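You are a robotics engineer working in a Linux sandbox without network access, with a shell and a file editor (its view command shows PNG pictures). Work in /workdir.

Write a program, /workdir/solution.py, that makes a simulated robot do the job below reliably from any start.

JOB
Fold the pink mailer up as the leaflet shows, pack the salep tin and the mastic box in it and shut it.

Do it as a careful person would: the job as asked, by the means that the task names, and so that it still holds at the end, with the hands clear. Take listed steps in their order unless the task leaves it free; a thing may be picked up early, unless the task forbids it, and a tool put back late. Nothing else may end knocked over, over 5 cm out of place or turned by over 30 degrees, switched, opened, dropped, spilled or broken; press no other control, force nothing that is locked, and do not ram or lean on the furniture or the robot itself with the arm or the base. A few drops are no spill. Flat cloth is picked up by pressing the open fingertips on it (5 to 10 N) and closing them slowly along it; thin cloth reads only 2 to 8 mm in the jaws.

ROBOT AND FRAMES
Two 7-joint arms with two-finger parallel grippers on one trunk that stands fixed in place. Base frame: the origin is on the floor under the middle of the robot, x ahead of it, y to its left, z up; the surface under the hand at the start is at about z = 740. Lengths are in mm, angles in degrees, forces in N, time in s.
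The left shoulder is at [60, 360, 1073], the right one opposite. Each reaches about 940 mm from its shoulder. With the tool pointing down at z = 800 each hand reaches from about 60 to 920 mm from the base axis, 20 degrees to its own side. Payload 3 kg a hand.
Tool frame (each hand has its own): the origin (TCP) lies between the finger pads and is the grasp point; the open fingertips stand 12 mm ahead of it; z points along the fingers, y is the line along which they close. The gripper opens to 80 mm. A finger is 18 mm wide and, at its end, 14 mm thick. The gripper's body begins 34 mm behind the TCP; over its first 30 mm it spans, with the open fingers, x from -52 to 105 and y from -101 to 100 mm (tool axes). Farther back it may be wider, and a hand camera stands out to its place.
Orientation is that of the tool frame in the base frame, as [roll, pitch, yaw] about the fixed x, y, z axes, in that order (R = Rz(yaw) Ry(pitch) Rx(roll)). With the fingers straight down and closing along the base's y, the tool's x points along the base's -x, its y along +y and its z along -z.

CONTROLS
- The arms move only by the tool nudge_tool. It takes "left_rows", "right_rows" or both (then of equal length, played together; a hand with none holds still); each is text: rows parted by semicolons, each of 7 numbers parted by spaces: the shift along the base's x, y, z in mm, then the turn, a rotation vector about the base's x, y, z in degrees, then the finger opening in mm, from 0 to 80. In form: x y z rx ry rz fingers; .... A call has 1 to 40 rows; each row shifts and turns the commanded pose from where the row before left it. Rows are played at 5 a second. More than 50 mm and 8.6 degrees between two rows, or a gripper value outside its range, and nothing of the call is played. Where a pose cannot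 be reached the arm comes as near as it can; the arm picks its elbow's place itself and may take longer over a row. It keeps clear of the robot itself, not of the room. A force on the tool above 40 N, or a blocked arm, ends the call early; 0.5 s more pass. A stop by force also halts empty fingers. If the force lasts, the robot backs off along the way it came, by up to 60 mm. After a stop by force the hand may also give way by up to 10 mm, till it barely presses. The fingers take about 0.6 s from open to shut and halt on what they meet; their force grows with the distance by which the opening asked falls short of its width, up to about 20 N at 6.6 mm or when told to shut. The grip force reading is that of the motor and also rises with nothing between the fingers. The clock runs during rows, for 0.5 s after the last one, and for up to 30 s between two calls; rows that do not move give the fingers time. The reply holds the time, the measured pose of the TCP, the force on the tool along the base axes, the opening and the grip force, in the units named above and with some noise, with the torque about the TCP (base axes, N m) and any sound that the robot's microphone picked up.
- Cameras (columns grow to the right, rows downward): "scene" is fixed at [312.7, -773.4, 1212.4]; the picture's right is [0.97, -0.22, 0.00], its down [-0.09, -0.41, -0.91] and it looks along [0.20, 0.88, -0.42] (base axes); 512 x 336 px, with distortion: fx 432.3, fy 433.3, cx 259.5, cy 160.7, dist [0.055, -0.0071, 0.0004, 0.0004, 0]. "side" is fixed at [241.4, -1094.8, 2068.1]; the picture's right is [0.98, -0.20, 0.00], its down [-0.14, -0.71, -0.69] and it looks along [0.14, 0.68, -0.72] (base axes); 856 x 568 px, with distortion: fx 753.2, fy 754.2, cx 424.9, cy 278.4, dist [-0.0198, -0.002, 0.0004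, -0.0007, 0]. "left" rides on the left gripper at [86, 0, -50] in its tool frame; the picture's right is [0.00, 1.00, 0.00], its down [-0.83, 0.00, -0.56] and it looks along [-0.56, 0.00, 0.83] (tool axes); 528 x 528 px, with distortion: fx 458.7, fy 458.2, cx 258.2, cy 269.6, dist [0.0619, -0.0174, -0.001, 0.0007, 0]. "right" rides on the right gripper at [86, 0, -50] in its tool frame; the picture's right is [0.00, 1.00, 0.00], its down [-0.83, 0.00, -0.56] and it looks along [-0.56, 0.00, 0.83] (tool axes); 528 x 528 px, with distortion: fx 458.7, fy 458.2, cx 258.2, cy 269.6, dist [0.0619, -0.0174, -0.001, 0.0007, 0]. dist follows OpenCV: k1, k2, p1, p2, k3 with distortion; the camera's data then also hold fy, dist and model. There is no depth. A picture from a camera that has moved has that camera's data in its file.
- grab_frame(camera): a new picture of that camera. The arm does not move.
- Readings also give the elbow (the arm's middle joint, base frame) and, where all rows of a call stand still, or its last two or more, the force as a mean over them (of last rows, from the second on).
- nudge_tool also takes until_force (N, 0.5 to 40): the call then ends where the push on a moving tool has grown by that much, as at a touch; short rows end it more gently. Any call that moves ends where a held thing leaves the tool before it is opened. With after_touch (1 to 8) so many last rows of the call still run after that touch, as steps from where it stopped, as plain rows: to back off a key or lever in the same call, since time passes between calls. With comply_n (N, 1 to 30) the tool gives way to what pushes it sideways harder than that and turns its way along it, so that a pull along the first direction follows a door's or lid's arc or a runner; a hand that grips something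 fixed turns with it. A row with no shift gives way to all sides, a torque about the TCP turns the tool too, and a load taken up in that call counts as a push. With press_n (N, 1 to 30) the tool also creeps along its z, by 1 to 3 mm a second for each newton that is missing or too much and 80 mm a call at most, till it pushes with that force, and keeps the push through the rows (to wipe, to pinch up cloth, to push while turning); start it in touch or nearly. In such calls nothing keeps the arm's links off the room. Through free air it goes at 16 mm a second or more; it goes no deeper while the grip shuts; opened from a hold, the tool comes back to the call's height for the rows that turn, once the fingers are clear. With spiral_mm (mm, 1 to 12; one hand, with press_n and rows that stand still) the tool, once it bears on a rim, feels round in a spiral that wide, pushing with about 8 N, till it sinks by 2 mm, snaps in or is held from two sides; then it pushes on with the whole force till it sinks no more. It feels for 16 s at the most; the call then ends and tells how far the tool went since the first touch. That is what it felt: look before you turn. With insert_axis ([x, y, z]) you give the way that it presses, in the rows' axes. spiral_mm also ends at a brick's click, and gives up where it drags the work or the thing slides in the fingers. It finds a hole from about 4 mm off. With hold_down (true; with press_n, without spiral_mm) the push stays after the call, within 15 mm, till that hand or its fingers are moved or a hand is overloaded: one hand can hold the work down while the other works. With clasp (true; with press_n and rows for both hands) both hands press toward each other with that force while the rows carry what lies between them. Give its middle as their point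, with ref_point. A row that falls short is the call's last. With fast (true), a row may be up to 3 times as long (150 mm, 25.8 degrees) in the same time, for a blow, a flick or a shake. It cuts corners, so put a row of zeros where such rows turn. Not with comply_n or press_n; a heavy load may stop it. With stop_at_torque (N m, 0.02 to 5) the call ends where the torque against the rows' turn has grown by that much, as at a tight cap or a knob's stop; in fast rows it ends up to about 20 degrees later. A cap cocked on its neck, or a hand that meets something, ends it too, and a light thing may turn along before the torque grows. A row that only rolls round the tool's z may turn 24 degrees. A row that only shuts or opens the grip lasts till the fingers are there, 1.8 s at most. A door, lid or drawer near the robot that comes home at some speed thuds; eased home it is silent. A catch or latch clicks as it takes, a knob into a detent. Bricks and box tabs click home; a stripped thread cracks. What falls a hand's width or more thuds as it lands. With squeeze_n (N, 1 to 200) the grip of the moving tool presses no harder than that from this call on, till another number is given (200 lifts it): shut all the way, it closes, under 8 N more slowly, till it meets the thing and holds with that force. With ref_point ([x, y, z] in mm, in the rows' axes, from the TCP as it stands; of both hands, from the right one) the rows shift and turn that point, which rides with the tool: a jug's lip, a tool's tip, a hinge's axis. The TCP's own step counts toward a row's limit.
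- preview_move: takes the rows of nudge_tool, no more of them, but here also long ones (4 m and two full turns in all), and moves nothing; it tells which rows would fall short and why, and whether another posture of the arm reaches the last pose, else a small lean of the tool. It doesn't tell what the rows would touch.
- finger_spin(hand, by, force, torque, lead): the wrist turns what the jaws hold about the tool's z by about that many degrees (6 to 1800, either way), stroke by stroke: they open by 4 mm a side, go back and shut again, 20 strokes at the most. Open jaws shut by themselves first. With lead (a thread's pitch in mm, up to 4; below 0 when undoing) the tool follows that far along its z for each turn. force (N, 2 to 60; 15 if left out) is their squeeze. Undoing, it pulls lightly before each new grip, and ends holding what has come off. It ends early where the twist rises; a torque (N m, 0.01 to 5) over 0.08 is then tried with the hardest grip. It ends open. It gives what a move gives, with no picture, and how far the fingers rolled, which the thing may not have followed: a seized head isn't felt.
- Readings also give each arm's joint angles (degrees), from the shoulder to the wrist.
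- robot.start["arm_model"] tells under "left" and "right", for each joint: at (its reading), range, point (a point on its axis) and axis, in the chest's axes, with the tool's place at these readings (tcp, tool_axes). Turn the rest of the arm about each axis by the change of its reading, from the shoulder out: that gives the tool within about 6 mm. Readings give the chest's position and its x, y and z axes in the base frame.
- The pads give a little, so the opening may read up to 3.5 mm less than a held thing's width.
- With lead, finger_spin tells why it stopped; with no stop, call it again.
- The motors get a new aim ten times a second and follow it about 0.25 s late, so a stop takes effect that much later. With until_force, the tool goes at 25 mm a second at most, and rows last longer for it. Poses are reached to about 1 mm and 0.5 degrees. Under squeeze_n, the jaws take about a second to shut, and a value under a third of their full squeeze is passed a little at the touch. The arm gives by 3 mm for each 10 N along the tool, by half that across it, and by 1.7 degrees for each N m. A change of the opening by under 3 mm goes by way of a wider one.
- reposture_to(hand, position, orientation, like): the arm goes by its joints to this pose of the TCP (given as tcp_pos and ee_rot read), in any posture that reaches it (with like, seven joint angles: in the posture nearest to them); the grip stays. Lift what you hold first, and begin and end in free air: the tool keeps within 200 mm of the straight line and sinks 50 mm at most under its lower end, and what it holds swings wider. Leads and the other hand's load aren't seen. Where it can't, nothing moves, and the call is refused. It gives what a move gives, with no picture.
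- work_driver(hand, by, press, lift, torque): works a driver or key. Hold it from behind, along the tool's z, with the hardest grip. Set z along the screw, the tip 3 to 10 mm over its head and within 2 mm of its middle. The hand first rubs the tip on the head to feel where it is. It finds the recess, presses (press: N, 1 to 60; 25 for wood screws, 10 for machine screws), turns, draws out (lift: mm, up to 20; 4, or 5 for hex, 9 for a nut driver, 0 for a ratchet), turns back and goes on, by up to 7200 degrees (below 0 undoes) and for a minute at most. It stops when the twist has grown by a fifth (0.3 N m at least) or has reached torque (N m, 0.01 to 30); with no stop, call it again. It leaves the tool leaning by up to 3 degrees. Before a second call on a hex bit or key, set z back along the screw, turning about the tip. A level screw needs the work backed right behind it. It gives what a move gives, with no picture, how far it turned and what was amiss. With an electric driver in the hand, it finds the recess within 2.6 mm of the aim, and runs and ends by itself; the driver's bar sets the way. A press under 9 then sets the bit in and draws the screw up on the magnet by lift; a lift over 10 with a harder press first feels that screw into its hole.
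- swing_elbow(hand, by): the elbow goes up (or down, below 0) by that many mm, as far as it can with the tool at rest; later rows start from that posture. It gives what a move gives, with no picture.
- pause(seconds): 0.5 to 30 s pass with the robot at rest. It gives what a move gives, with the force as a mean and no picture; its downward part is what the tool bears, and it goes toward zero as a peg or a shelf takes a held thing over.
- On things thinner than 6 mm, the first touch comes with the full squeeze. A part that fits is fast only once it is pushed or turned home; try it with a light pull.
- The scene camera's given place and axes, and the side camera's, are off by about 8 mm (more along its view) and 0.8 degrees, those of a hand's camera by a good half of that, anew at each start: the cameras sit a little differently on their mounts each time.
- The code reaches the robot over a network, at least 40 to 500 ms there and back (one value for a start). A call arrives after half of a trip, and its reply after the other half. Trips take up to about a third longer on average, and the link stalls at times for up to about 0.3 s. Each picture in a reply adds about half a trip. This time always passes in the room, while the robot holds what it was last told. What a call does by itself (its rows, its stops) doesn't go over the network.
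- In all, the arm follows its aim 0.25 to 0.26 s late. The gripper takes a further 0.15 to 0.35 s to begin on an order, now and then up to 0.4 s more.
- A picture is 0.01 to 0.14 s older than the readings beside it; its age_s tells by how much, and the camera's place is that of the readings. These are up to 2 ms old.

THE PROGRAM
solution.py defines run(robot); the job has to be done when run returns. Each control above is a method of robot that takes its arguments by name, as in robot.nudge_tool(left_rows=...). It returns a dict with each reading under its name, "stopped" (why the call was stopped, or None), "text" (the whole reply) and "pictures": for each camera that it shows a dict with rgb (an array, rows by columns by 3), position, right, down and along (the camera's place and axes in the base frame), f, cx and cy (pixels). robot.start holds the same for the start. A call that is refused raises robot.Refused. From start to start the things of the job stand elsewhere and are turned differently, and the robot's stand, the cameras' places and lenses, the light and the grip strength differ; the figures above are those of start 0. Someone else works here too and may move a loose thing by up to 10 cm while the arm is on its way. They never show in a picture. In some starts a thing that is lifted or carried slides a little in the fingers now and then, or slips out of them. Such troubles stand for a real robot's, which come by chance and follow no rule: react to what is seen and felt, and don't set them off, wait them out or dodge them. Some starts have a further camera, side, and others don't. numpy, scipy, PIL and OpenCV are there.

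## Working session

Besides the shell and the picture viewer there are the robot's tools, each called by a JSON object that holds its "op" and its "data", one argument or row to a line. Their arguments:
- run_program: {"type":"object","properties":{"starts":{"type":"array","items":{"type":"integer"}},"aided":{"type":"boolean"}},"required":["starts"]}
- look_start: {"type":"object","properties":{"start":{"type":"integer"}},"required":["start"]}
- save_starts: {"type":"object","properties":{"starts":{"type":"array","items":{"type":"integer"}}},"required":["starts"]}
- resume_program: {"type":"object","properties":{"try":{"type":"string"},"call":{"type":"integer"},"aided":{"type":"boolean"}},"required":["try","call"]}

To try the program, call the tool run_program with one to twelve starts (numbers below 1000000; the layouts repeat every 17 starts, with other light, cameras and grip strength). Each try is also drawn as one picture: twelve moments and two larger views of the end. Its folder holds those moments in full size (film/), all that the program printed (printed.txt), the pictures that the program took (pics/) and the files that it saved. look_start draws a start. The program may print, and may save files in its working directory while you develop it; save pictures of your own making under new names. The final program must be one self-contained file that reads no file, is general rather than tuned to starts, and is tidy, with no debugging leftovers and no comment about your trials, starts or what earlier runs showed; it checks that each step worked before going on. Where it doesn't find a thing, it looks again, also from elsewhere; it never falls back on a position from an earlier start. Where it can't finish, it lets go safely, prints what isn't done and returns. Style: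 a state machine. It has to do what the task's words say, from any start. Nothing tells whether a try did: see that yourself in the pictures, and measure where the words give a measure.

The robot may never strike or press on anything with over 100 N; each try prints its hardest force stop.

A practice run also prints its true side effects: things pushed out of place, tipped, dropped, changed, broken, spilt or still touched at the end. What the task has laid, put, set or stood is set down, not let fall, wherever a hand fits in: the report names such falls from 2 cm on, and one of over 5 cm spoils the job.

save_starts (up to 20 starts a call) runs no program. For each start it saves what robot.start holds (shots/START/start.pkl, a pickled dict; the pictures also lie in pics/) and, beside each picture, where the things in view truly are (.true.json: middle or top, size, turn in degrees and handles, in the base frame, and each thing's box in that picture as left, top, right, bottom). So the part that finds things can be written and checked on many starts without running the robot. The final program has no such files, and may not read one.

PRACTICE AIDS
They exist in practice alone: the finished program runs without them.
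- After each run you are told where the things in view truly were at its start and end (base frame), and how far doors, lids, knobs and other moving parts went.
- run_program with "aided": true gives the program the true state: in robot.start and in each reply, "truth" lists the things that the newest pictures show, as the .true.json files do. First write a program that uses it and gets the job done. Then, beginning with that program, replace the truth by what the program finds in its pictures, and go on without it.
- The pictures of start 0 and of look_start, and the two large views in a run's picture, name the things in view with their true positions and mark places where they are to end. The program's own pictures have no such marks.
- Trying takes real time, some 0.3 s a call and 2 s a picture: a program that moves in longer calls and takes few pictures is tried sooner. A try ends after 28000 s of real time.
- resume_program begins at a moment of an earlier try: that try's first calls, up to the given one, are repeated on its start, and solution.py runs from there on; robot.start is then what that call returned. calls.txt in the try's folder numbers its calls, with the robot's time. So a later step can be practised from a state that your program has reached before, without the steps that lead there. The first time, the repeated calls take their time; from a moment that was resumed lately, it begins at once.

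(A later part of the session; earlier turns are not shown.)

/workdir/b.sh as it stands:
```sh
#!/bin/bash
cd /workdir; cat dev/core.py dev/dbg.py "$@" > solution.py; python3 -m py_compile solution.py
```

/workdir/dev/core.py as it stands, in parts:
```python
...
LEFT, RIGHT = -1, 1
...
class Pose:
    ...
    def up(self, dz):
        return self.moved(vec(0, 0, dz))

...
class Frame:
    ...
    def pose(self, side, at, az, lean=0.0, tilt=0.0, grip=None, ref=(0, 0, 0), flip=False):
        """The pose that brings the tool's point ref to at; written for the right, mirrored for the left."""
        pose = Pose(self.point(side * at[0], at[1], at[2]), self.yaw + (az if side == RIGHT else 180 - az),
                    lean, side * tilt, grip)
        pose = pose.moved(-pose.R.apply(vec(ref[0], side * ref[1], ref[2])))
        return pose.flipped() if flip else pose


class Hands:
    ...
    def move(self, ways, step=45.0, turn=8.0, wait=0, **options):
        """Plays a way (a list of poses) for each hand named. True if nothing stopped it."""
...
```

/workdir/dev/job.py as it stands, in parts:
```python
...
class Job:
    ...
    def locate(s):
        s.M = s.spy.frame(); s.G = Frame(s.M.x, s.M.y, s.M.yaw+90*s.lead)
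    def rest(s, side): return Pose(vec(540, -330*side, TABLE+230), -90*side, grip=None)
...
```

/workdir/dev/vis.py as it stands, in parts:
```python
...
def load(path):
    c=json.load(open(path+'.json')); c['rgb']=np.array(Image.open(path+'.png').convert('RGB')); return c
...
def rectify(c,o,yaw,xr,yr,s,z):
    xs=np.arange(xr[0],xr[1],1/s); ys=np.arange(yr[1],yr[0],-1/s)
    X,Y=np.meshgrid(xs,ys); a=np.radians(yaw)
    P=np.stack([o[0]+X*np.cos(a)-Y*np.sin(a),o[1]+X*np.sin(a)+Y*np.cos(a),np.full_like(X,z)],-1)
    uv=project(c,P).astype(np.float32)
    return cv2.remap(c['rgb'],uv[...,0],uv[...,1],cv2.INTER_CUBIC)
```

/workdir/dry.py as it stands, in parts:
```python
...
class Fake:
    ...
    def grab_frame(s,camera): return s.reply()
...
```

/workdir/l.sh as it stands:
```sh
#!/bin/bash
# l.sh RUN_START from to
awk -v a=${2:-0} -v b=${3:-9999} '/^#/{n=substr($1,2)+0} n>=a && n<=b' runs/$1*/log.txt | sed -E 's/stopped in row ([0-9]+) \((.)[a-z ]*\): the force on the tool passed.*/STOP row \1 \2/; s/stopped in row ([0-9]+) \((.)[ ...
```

```bash
cd /workdir && W=230 ./l.sh 049_start15 108 140; echo; W=230 ./l.sh 049_start9 108 140
```

```text
108 dwell | F=84 B=82 lfe=-11 rfe=144 lbe=-12 rbe=82 | m 518 -60 y-91 
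109 front_ear R[118.7 -33.2 79.2] f[-0.6 1.2 0.1] g0 | F=83 lfe=-11 rfe=84 lbe=-12 rbe=82 | m 518 -60 y-91 
110 side R[228.2 0.0 36.9] f[0.1 -0.5 0.8] g0 | lfe=-11 rfe=84 lbe=-12 rbe=82 | m 518 -60 y-91 
111 touch R[227.4 -0.2 12.6] f[0.0 -1.4 3.3] g0 | lfe=-11 rfe=84 lbe=-12 rbe=82 | m 518 -60 y-91 
112 pry R[224.0 -0.5 12.6] f[2.6 0.4 2.5] g0 | lfe=-11 rfe=84 lbe=-12 rbe=82 | m 518 -60 y-91 
113 bear R[222.2 0.4 12.7] f[0.1 0.4 0.2] g0 | lfe=-11 rfe=84 lbe=-12 rbe=82 | m 518 -60 y-91 
114 bear R[221.8 0.8 12.6] f[2.1 -1.4 2.2] g0 | lfe=-11 rfe=84 lbe=-12 rbe=82 | m 518 -60 y-91 
115 bear R[221.4 -0.0 13.0] f[3.2 -0.2 -0.6] g0 | lfe=-11 rfe=84 lbe=-12 rbe=82 | m 518 -60 y-91 
116 bear R[222.2 -0.1 12.6] f[5.2 -0.3 0.4] g0 | lfe=-11 rfe=84 lbe=-12 rbe=82 | m 518 -59 y-91 
error 1.1 load 2.6
117 side R[217.0 0.0 48.8] f[2.7 0.3 0.9] g0 | lfe=-11 rfe=84 lbe=-12 rbe=82 ro=10 rt=10 ri=9 | m 518 -59 y-91 
118 side R[193.9 -0.5 85.7] f[2.1 0.8 1.8] g0 | lfe=-11 rfe=84 lbe=-12 rbe=82 ro=27 rt=15 ri=14 | m 518 -59 y-91 
119 side R[233.1 -0.5 15.5] f[0.3 -0.5 0.3] g0 | lfe=-11 rfe=84 lbe=-12 rbe=82 ro=6 rt=-2 ri=-1 | m 518 -59 y-91 
120 side R[216.4 -0.2 39.2] f[6.0 -0.4 1.7] g0 | lfe=-11 rfe=84 lbe=-12 rbe=82 ro=13 rt=5 ri=5 | m 518 -59 y-91 
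121 side R[194.0 -1.0 71.8] f[2.0 -0.4 0.3] g0 | lfe=-11 rfe=84 lbe=-12 rbe=82 ro=30 rt=10 ri=9 | m 518 -59 y-91 
122 side R[154.0 -0.3 103.3] f[1.0 0.9 1.1] g0 | lfe=-11 rfe=84 lbe=-12 rbe=82 lo=1 ro=56 rt=8 ri=7 | m 518 -59 743 y-91 t1 
123 side R[123.3 -2.0 108.3] f[0.9 0.1 1.2] g39 | LID=1 lfe=-11 rfe=89 lbe=-12 rbe=89 ro=87 rt=6 ri=5 | m 518 -59 y-91 
124 side R[106.9 -1.8 98.6] f[2.1 -0.6 0.8] g65 | LID=1 lfe=-11 rfe=92 lbe=-12 rbe=92 ro=91 rt=30 ri=13 | m 518 -59 y-91 t1 
125 side R[93.1 -1.9 75.7] f[1.0 1.5 1.2] g65 | F=83 lfe=-11 rfe=92 lbe=-12 rbe=92 ro=91 rt=64 ri=12 | m 518 -59 y-91 
126 side R[73.9 -2.6 56.6] f[0.4 0.4 1.7] g56 | F=84 B=84 lfe=-11 rfe=89 rbe=89 ro=88 rt=89 ri=21 | m 518 -59 y-91 
127 side L[-183.8 -3.7 50.9] f[-0.4 0.5 -0.6] g70 | F=84 B=84 lfe=-11 rfe=89 rbe=89 ro=88 rt=90 ri=20 | m 518 -59 y-91 
128 side R[70.8 -4.1 40.2] f[-1.3 -0.4 1.3] g42 | F=84 B=84 lfe=-11 rfe=89 rbe=89 ro=88 rt=91 ri=44 | m 518 -64 y-90 
129 side R[75.1 -4.3 32.7] f[0.9 -0.0 1.5] g30 | F=84 B=84 lfe=-11 rfe=89 lbe=-12 rbe=89 ro=89 rt=92 ri=62 | m 518 -64 y-90 
130 side R[77.6 -4.5 34.6] f[-0.8 -0.2 -0.7] g26 | F=84 B=84 lfe=-11 rfe=89 lbe=-12 rbe=89 ro=89 rt=92 ri=67 | m 520 -60 y-90 t1 
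131 side R[80.6 -3.9 35.2] f[0.6 0.8 0.6] g20 | F=84 B=84 lfe=-11 rfe=89 lbe=-12 rbe=89 ro=89 rt=86 ri=78 | m 520 -61 y-90 
132 side R[85.6 -3.4 35.0] f[0.3 -2.0 5.3] g9 | F=84 B=84 lfe=-11 rfe=90 lbe=-12 rbe=90 ro=90 rt=71 ri=109 | m 520 -60 y-91 
133 side R[85.6 -3.4 35.0] f[-0.1 -1.6 11.2] g9 | F=84 B=84 lfe=-11 rfe=90 lbe=-12 rbe=90 ro=90 rt=71 ri=109 | m 520 -60 y-91 
134 side R[85.6 -3.4 35.0] f[-0.4 -3.9 18.0] g9 | F=84 B=84 lfe=-11 rfe=90 lbe=-12 rbe=90 ro=90 rt=72 ri=108 | m 520 -60 y-91 
135 run | F=84 B=84 lfe=-11 rfe=90 lbe=-12 rbe=90 ro=90 rt=72 ri=108 | m 520 -60 y-91 scene
136 run | F=84 B=84 lfe=-11 rfe=90 lbe=-12 rbe=90 ro=90 rt=72 ri=108 | m 520 -60 y-91 right
137 run R[84.8 -3.6 35.0] f[1.7 -0.8 0.5] g70 | F=84 B=84 lfe=-11 rfe=90 lbe=-12 rbe=90 ro=90 rt=73 ri=106 | m 520 -61 y-91 
138 run R[84.3 -2.7 107.6] f[-0.2 0.8 0.1] g70 | lfe=-11 rfe=90 lbe=-12 rbe=90 ro=90 rt=73 ri=106 | m 520 -61 y-91 
139 run | lfe=-11 rfe=90 lbe=-12 rbe=90 ro=90 rt=73 ri=106 | m 520 -61 y-91 scene
140 run | lfe=-11 rfe=90 lbe=-12 rbe=90 ro=90 rt=73 ri=106 | m 520 -61 y-91 right

108 front_ear L[-68.9 -27.6 38.7] f[-0.8 1.7 0.2] g0 | F=85 B=78 lfe=145 rfe=-12 lbe=83 rbe=-14 | m 489 61 y-90 
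109 dwell | F=84 B=78 lfe=145 rfe=-12 lbe=83 rbe=-14 | m 489 61 y-90 
110 front_ear L[-117.1 -34.0 80.6] f[-0.9 0.0 0.0] g0 | F=84 lfe=84 rfe=-12 lbe=83 rbe=-14 | m 489 61 y-90 
111 side L[-227.4 2.5 37.7] f[-0.6 -0.1 -0.6] g0 | lfe=84 rfe=-12 lbe=83 rbe=-14 | m 489 61 y-90 
112 touch L[-226.6 0.9 12.7] f[0.1 -0.5 0.0] g0 | lfe=84 rfe=-12 lbe=83 rbe=-14 | m 489 61 y-90 
113 touch L[-226.5 0.9 12.4] f[-0.6 1.0 2.3] g0 | lfe=84 rfe=-12 lbe=83 rbe=-14 | m 489 61 y-90 
114 pry L[-221.8 1.4 12.3] f[-3.0 -0.6 2.6] g0 | lfe=84 rfe=-12 lbe=83 rbe=-14 | m 489 61 y-90 
115 bear L[-221.6 1.4 12.4] f[-3.2 0.5 0.7] g0 | lfe=84 rfe=-12 lbe=83 rbe=-14 | m 489 61 y-90 
116 bear L[-221.4 1.3 12.4] f[-5.9 1.1 0.2] g0 | lfe=84 rfe=-12 lbe=83 rbe=-14 | m 489 61 y-90 
error 0.9 load -0.1
117 side L[-216.6 1.3 51.6] f[-1.6 -0.3 0.1] g0 | lfe=84 rfe=-12 lbe=83 rbe=-14 lo=10 lt=8 li=8 ro=1 | m 489 61 743 y-90 t1 
118 side L[-192.6 1.2 88.5] f[-0.5 0.3 0.2] g0 | lfe=84 rfe=-12 lbe=83 rbe=-14 lo=15 lt=1 | m 489 61 y-90 
119 side L[-230.9 1.1 16.6] f[-0.1 0.3 0.3] g0 | lfe=84 rfe=-12 lbe=83 rbe=-14 lo=6 lt=-1 li=-1 | m 489 61 y-90 
120 side L[-215.4 1.8 40.8] f[-7.4 0.9 2.9] g0 | lfe=84 rfe=-12 lbe=83 rbe=-14 lo=13 lt=6 li=6 | m 489 60 y-90 
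121 side L[-193.1 0.8 72.9] f[-1.0 -1.1 0.3] g0 | lfe=84 rfe=-12 lbe=83 rbe=-14 lo=30 lt=10 li=9 | m 489 60 743 y-90 t1 
122 side L[-152.4 1.7 104.1] f[-1.4 0.3 -0.6] g0 | lfe=84 rfe=-12 lbe=83 rbe=-14 lo=56 lt=8 li=7 ro=2 | m 489 60 744 y-90 t2 
123 side L[-122.2 0.4 109.2] f[-1.2 0.0 0.3] g39 | LID=1 lfe=89 rfe=-12 lbe=89 rbe=-14 lo=87 lt=6 li=6 | m 489 60 y-90 
124 side L[-106.1 0.6 99.9] f[-1.6 0.7 1.1] g65 | LID=1 lfe=96 rfe=-12 lbe=93 rbe=-14 lo=91 lt=29 li=13 | m 489 60 743 y-90 t1 
125 side L[-91.5 0.6 77.4] f[-0.3 0.3 2.2] g66 | F=83 lfe=98 rfe=-12 lbe=97 rbe=-14 lo=91 lt=62 li=13 | m 489 60 y-90 
126 side L[-72.1 -0.2 58.0] f[-0.0 -0.2 2.9] g56 | F=83 B=80 lfe=91 rfe=-12 lbe=99 lo=90 lt=70 li=38 | m 489 60 y-90 
127 side R[184.3 -0.8 51.0] f[-1.0 -0.3 0.3] g70 | F=83 B=80 lfe=90 rfe=-12 lbe=98 lo=90 lt=70 li=38 | m 489 60 y-90 
128 side L[-70.8 -1.2 41.1] f[-0.0 0.1 0.3] g42 | F=83 B=80 lfe=89 rfe=-12 lbe=89 rbe=-14 lo=88 lt=67 li=70 | m 488 64 y-91 
129 side L[-78.0 -1.9 33.4] f[-1.2 -0.2 0.2] g25 | F=83 B=80 lfe=89 rfe=-12 lbe=89 rbe=-14 lo=89 lt=64 li=95 | m 488 62 y-91 
130 side L[-77.3 -2.5 35.9] f[0.3 -0.6 0.3] g25 | F=83 B=80 lfe=89 rfe=-12 lbe=89 rbe=-14 lo=89 lt=64 li=95 | m 491 60 743 y-91 t1 
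131 side L[-82.5 -3.1 35.7] f[-0.2 0.2 0.2] g15 | F=83 B=81 lfe=89 rfe=-12 lbe=89 rbe=-14 lo=90 lt=62 li=109 | m 492 59 y-90 
132 side L[-85.3 -2.5 35.5] f[-0.4 -0.7 -0.9] g8 | F=83 B=82 lfe=90 rfe=-12 lbe=90 rbe=-14 lo=90 lt=62 li=117 | m 492 60 y-90 
133 side L[-85.3 -3.0 35.1] f[-0.2 -1.2 8.2] g8 | F=83 B=82 lfe=90 rfe=-12 lbe=90 rbe=-14 lo=90 lt=62 li=118 | m 493 60 y-90 
134 side L[-85.3 -2.9 35.0] f[-1.6 -4.2 16.0] g8 | F=83 B=82 lfe=90 rfe=-12 lbe=90 rbe=-14 lo=90 lt=62 li=118 | m 493 60 y-90 
135 run | F=83 B=82 lfe=90 rfe=-12 lbe=90 rbe=-14 lo=90 lt=62 li=118 | m 493 60 y-90 scene
136 run | F=83 B=82 lfe=90 rfe=-12 lbe=90 rbe=-14 lo=90 lt=62 li=118 | m 493 60 y-90 left
137 run L[-76.4 -3.5 35.2] f[0.8 -0.2 -0.1] g70 | F=83 B=82 lfe=84 rfe=-12 lbe=83 rbe=-14 lo=63 lt=39 li=74 | m 493 69 y-91 
138 run L[-85.6 -4.3 108.9] f[0.1 0.5 -0.5] g70 | lfe=84 rfe=-12 lbe=83 rbe=-14 lo=51 lt=37 li=69 | m 494 59 y-91 
139 run | lfe=84 rfe=-12 lbe=83 rbe=-14 lo=51 lt=37 li=69 | m 494 59 y-91 scene
140 run | lfe=84 rfe=-12 lbe=83 rbe=-14 lo=51 lt=37 li=69 | m 494 59 y-91 left
```

View /workdir/runs/049_start15/film.png

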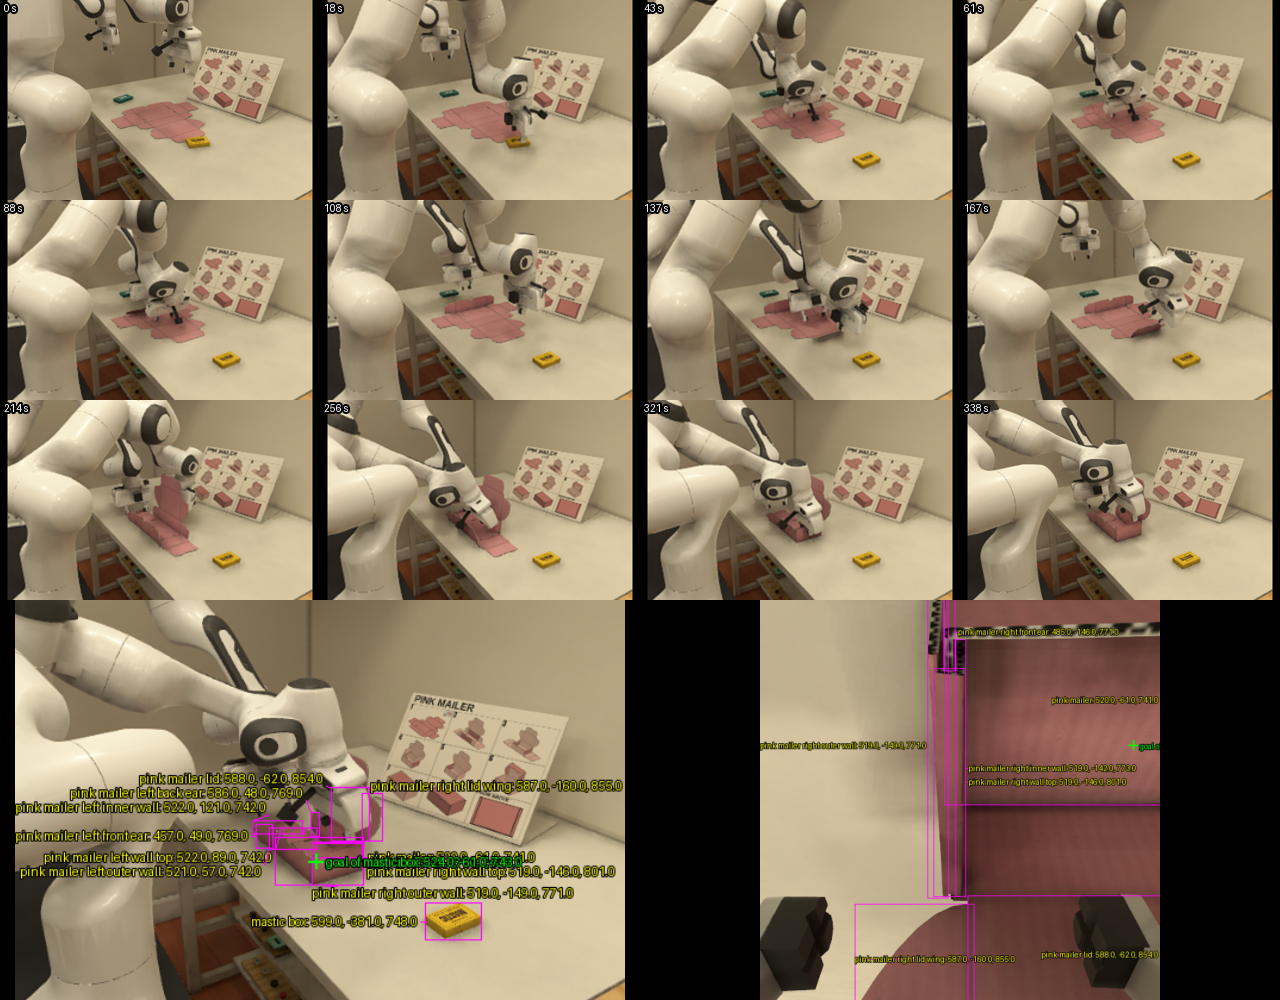

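```bash
cd /workdir && ls runs/049_start15 runs/049_start15/pics; tail -8 runs/049_start15/calls.txt | cut -c1-250; grep -i -c click runs/049_start15/*.txt; python3 -c "
from PIL import Image
import glob
fs=sorted(glob.glob('runs/049_start15/pics/*right.png')); print(fs)
ims=[Image.open(f).resize((792,792),Image.LANCZOS) for f in fs[-2:]]
o=Image.new('RGB',(1584,792)); [o.paste(i,(792*k,0)) for k,i in enumerate(ims)]; o.save('pics/m.png')"
```

```text
runs/049_start15:
calls.txt
film
film.png
log.txt
pics
printed.txt
q.txt
solution.py

runs/049_start15/pics:
000_left.json
000_left.png
000_right.json
000_right.png
000_scene.json
000_scene.png
000_side.json
000_side.png
170_scene.json
170_scene.png
171_right.json
171_right.png
174_scene.json
174_scene.png
175_right.json
175_right.png
133 330.3 s nudge_tool
134 332.0 s nudge_tool
135 332.2 s grab_frame
136 332.5 s grab_frame
137 335.5 s nudge_tool
138 337.6 s nudge_tool
139 337.8 s grab_frame
140 338.0 s grab_frame
runs/049_start15/calls.txt:0
runs/049_start15/log.txt:0
runs/049_start15/printed.txt:0
runs/049_start15/q.txt:0
['runs/049_start15/pics/000_right.png', 'runs/049_start15/pics/171_right.png', 'runs/049_start15/pics/175_right.png']
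```

View /workdir/pics/m.png

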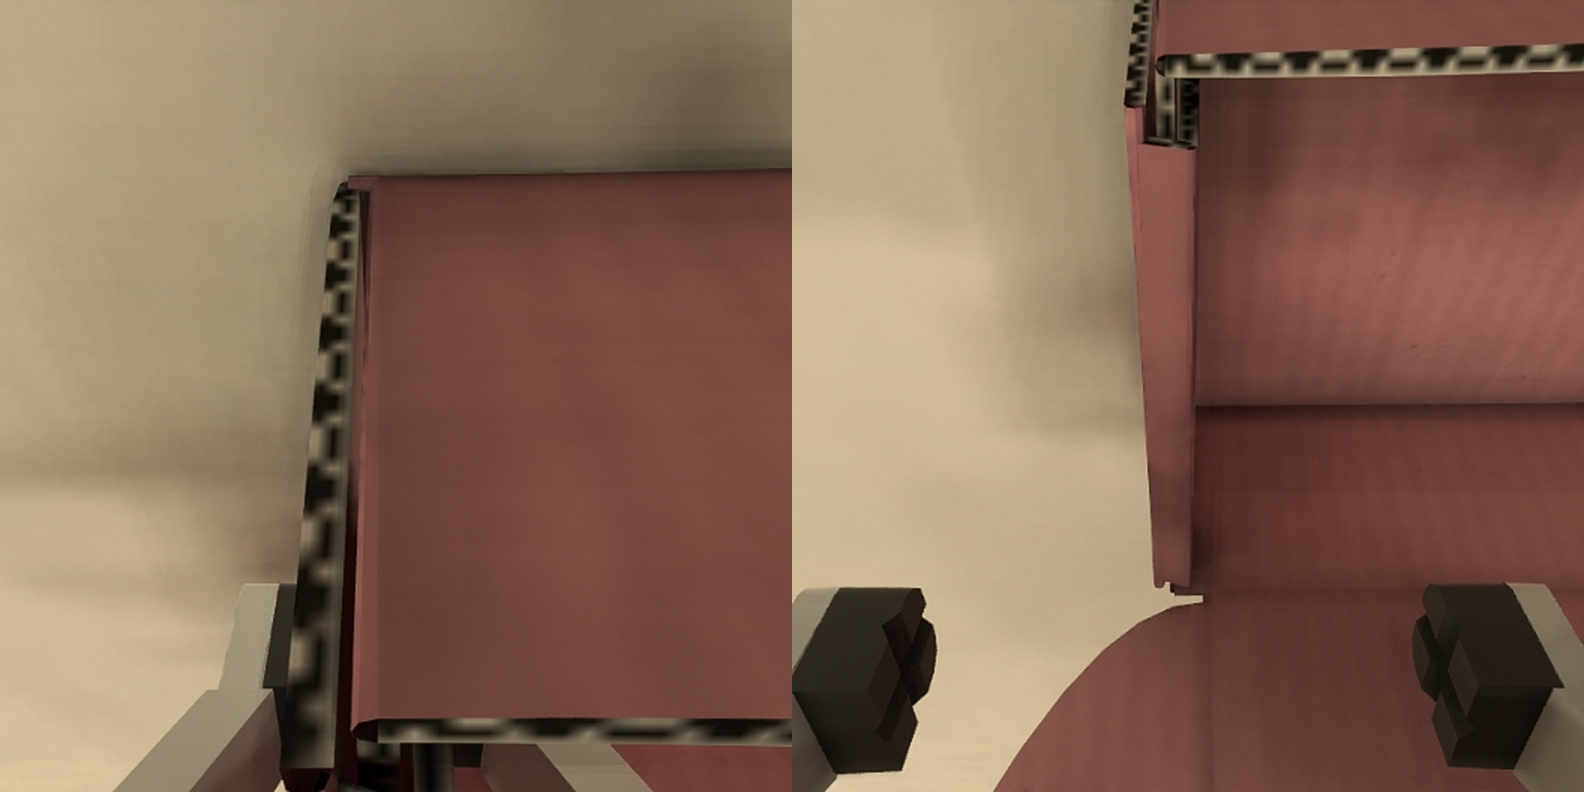

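```bash
cd /workdir && cat > dev/x2.py <<'EOF'
def run(robot):
    J = Job(robot, RIGHT); H = J.H; J.locate(); M = J.M
    # look at the foot of the right inner wall, and at the left slots
    H.move({LEFT: [H.aim[LEFT].up(100), J.rest(LEFT)]})
    for at, az, lean, tilt in (((20, -5, 75), -90, 0, 25), ((0, -20, 60), -90, -10, 35), ((-70, -10, 50), -90, 0, 0)):
        p = M.pose(RIGHT, at, az, lean, tilt, grip=0)
        H.move({RIGHT: [p.up(40), p]}, wait=3)
        J.spy.grab_frame(camera='right')
EOF
./b.sh dev/job.py dev/x2.py
```

```text
(no output)
```

{"op": "resume_program", "data": {
  "try": "049_start15",
  "call": 138,
  "aided": true
}}

```text
start 15: the program ran to its end; ended at 346 s after 7 calls; force stops 0; side effects: none; picture: runs/050_start15/film.png
truly, at the start (base frame, mm): pink mailer middle [599.0, 77.0, 741.0], turned 180.0 degrees; salep tin middle [537.0, 322.0, 748.0], turned 17.0 degrees; pink mailer inside top [599.0, 73.0, 743.0], turned 180.0 degrees; mastic box middle [590.0, -238.0, 748.0], turned 162.0 degrees; pink mailer tuck flap middle [598.0, -173.0, 741.0], turned to -0.0 degrees (shut 90.0, open 0.0); pink mailer lid middle [598.0, -93.0, 741.0], turned to -0.0 degrees (shut 90.0, open 0.0); pink mailer right lid wing middle [500.0, -93.0, 741.0], turned to 0.0 degrees (shut 90.0, open 0.0); pink mailer back wall middle [599.0, -9.0, 741.0], turned to -0.0 degrees (shut 90.0, open 0.0); pink mailer left lid wing middle [697.0, -94.0, 741.0], turned to 0.0 degrees (shut 90.0, open 0.0); pink mailer right front ear middle [489.0, 161.0, 741.0], turned to -0.0 degrees (shut 90.0, open 0.0); pink mailer right back ear middle [489.0, -7.0, 741.0], turned to 0.0 degrees (shut 90.0, open 0.0); pink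 mailer front wall middle [599.0, 162.0, 741.0], turned to 0.0 degrees (shut 90.0, open 0.0); pink mailer left back ear middle [709.0, -8.0, 741.0], turned to 0.0 degrees (shut 90.0, open 0.0); pink mailer right outer wall middle [482.0, 77.0, 741.0], turned to -0.0 degrees (shut 90.0, open 0.0); pink mailer right wall top middle [449.0, 77.0, 741.0], turned to 0.0 degrees (shut 90.0, open 0.0); pink mailer right inner wall middle [417.0, 77.0, 741.0], turned to 0.0 degrees (shut 90.0, open 0.0)
truly, at the end (base frame, mm): pink mailer middle [521.0, -58.0, 741.0], turned -90.0 degrees; salep tin middle [599.0, 380.0, 748.0], turned 0.0 degrees; pink mailer inside top [525.0, -58.0, 743.0], turned -90.0 degrees; mastic box middle [599.0, -381.0, 748.0], turned 180.0 degrees; pink mailer left outer wall middle [522.0, 60.0, 742.0], turned to 0.8 degrees (shut 90.0, open 0.0); pink mailer left front ear middle [457.0, 52.0, 768.0], turned to -10.4 degrees (shut 90.0, open 0.0); pink mailer front wall middle [461.0, -57.0, 770.0], turned to 82.9 degrees (shut 90.0, open 0.0); pink mailer left back ear middle [587.0, 51.0, 768.0], turned to -12.5 degrees (shut 90.0, open 0.0); pink mailer left wall top middle [522.0, 92.0, 742.0], turned to 0.3 degrees (shut 90.0, open 0.0); pink mailer back wall middle [581.0, -58.0, 770.0], turned to 82.4 degrees (shut 90.0, open 0.0); pink mailer left lid wing middle [593.0, 40.0, 854.0], turned to 0.2 degrees (shut 90.0, open 0.0); pink mailer left inner wall middle [522.0, 124.0, 743.0], turned to 0.3 degrees (shut 90.0, open 0.0); pink mailer lid middle [592.0, -58.0, 854.0], turned to 0.4 degrees (shut 90.0, open 0.0); pink mailer right front ear middle [485.0, -144.0, 772.0], turned to 85.5 degrees (shut 90.0, open 0.0); pink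 mailer right back ear middle [556.0, -146.0, 772.0], turned to 83.6 degrees (shut 90.0, open 0.0); pink mailer right inner wall middle [520.0, -156.0, 805.0], turned to 63.9 degrees (shut 90.0, open 0.0)
truly, parts that move: pink mailer tuck flap turns from 90 (shut) to 0 (open) degrees: -0 at the start, -24.5 to 118 on the way, 1.2 at the end; pink mailer lid turns from 90 (shut) to 0 (open) degrees: -0 at the start, -0 to 9.6 on the way, 0.4 at the end; pink mailer right lid wing turns from 90 (shut) to 0 (open) degrees: 0 at the start, 0 to 0.2 on the way, 0.1 at the end; pink mailer back wall turns from 90 (shut) to 0 (open) degrees: -0 at the start, -0.1 to 148.1 on the way, 82.4 at the end; pink mailer left lid wing turns from 90 (shut) to 0 (open) degrees: 0 at the start, 0 to 0.2 on the way, 0.2 at the end; pink mailer right front ear turns from 90 (shut) to 0 (open) degrees: -0 at the start, -24.8 to 147 on the way, 85.5 at the end; pink mailer right back ear turns from 90 (shut) to 0 (open) degrees: 0 at the start, -28 to 144.2 on the way, 83.6 at the end; pink mailer front wall turns from 90 (shut) to 0 (open) degrees: 0 at the start, 0 to 147.1 on the way, 82.9 at the end
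```

```bash
cd /workdir && python3 -c "
from PIL import Image
import glob
fs=sorted(glob.glob('runs/050_start15/pics/*right.png')); print(fs)
ims=[Image.open(f) for f in fs[-3:]]
o=Image.new('RGB',(1584,528)); [o.paste(i,(528*k,0)) for k,i in enumerate(ims)]; o.save('pics/m.png')"; cat runs/050_start15/log.txt | cut -c1-250; cat dev/vis.py
```

```text
['runs/050_start15/pics/178_right.png', 'runs/050_start15/pics/180_right.png', 'runs/050_start15/pics/182_right.png']
#1 run:394 t=337 L[-388.1 16.7 228.8] f[-0.2 0.9 0.3] g69.5 | F=83 B=82 T=1 lfe=-10 rfe=86 rbe=84 ro=51 rt=42 ri=64 | m 521 -58 741 y-90 t0 
#2 run:397 t=340 R[20.3 -4.9 74.6] f[0.7 -0.4 0.4] g0.2 | F=83 B=82 T=1 lfe=-10 rfe=86 rbe=84 ro=51 rt=42 ri=64 | m 521 -58 741 y-90 t0 
#3 run:398 t=0  | F=83 B=82 T=1 lfe=-10 rfe=86 rbe=84 ro=51 rt=42 ri=64 | m 521 -58 741 y-90 t0 right
#4 run:397 t=342 R[-0.3 -19.2 60.0] f[-0.0 0.8 -0.7] g0.2 | F=83 B=82 lfe=-10 rfe=86 lbe=-12 rbe=84 ro=51 rt=42 ri=64 | m 521 -58 741 y-90 t0 
#5 run:398 t=0  | F=83 B=82 lfe=-10 rfe=86 lbe=-12 rbe=84 ro=51 rt=42 ri=64 | m 521 -58 741 y-90 t0 right
#6 run:397 t=345 R[-69.6 -10.2 49.6] f[0.4 0.2 0.6] g0.2 | F=83 B=82 lfe=-10 rfe=86 lbe=-12 rbe=84 ri=64 | m 521 -58 741 y-90 t0 
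#7 run:398 t=0  | F=83 B=82 lfe=-10 rfe=86 lbe=-12 rbe=84 ri=64 | m 521 -58 741 y-90 t0 right
import numpy as np, json, cv2
from PIL import Image
def load(path):
    c=json.load(open(path+'.json')); c['rgb']=np.array(Image.open(path+'.png').convert('RGB')); return c
def project(c,P):
    P=np.asarray(P,float)-np.array(c['position'])
    z=P@np.array(c['along']); x=P@np.array(c['right'])/z; y=P@np.array(c['down'])/z
    k1,k2,p1,p2,k3=c.get('dist',[0]*5); r2=x*x+y*y; d=1+k1*r2+k2*r2*r2+k3*r2**3
    xd=x*d+2*p1*x*y+p2*(r2+2*x*x); yd=y*d+p1*(r2+2*y*y)+2*p2*x*y
    return np.stack([c['f']*xd+c['cx'],c.get('fy',c['f'])*yd+c['cy']],-1)
def rectify(c,o,yaw,xr,yr,s,z):
    xs=np.arange(xr[0],xr[1],1/s); ys=np.arange(yr[1],yr[0],-1/s)
    X,Y=np.meshgrid(xs,ys); a=np.radians(yaw)
    P=np.stack([o[0]+X*np.cos(a)-Y*np.sin(a),o[1]+X*np.sin(a)+Y*np.cos(a),np.full_like(X,z)],-1)
    uv=project(c,P).astype(np.float32)
    return cv2.remap(c['rgb'],uv[...,0],uv[...,1],cv2.INTER_CUBIC)
```

View /workdir/pics/m.png

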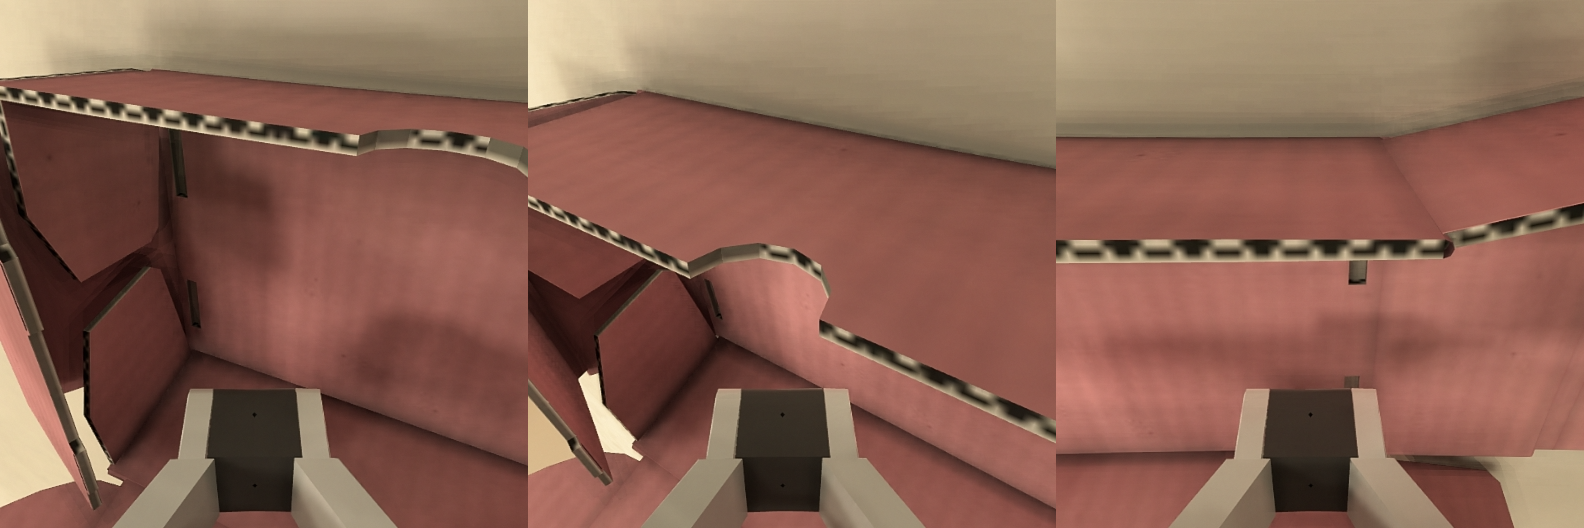

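```bash
cd /workdir && cat > /tmp/a.py <<'EOF'
import sys; sys.path.insert(0,'dev')
from vis import *
c=load('runs/050_start15/pics/182_right')
im=rectify(c,(521,-58),-90,(-100,-65),(-30,60),12,743)
c2=load('runs/050_start15/pics/178_right')
im2=rectify(c2,(521,-58),-90,(65,100),(-30,60),12,743)
o=np.hstack([im,im2]); o=np.clip(o*1.5,0,255).astype(np.uint8)
for k in range(0,71,5):
    cv2.line(o,(k*12,0),(k*12,15),(0,255,0),1); cv2.putText(o,str(k-100 if k<35 else k+30),(k*12,30),0,.4,(0,255,0))
Image.fromarray(o).save('pics/m.png')
EOF
python3 /tmp/a.py; sed -n 1,200p dev/model.py | grep -n -A28 "^PAN"
```

```text
93:PAN = panels()
94-def fold(ang):
95-    T = {}
96-    for n,(par,pt,ax,poly) in PAN.items():
97-        if par is None: T[n] = (np.eye(3),np.array([0,0,1.5])); continue
98-        R,t = T[par]; Ri = rodr(np.array([*ax,0.]),np.radians(ang.get(n,0))); c = np.array([*pt,0.])
99-        T[n] = (R@Ri, t+R@(c-Ri@c))
100-    return T
101-_PTS = {}
102-for n,v in PAN.items():
103-    poly = np.array(v[3],np.float32); lo,hi = poly.min(0),poly.max(0)
104-    g = [(x,y) for x in np.arange(lo[0],hi[0],5) for y in np.arange(lo[1],hi[1],5) if cv2.pointPolygonTest(poly,(float(x),float(y)),False)>=0]
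105-    for a,b in zip(poly,np.roll(poly,-1,0)): g += list(np.linspace(a,b,int(np.linalg.norm(a-b)/3)+2))
106-    _PTS[n] = np.c_[np.array(g),np.zeros(len(g))]
107-class Scene:
108-    def __init__(s, o=(520,0,740), yaw=-90, edge=0):
109-        s.edge = edge
110-        s.o = np.array(o,float); s.Q = Rot.from_euler('z',yaw,degrees=True); s.q = {'left':None,'right':None}
111-    def check(s, ang, hands, tag='', lim=12, draw=None):
112-        T = fold(ang); H = {}
113-        for h,(p,R,g) in hands.items():
114-            H[h] = Hand(h, s.o+s.Q.apply(np.array(p,float)), s.Q*R, g, s.q[h]); s.q[h] = H[h].q
115-        out = tag
116-        if len(H) == 2: d = hand_gap(H['left'],H['right']); out += ' gap %.0f %s/%s' % d
117-        for h,a in H.items():
118-            out += ' | %s' % h[0]
119-            mg = np.degrees(np.minimum(a.q-ARMS[h].rng[:,0],ARMS[h].rng[:,1]-a.q))
120-            if a.ep > 1 or a.er > .5: out += ' UNREACH %.0f %.0f' % (a.ep,a.er)
121-            if mg.min() < 15: out += ' j%d@%.0f' % (mg.argmin()+1, np.degrees(a.q[mg.argmin()]))
```

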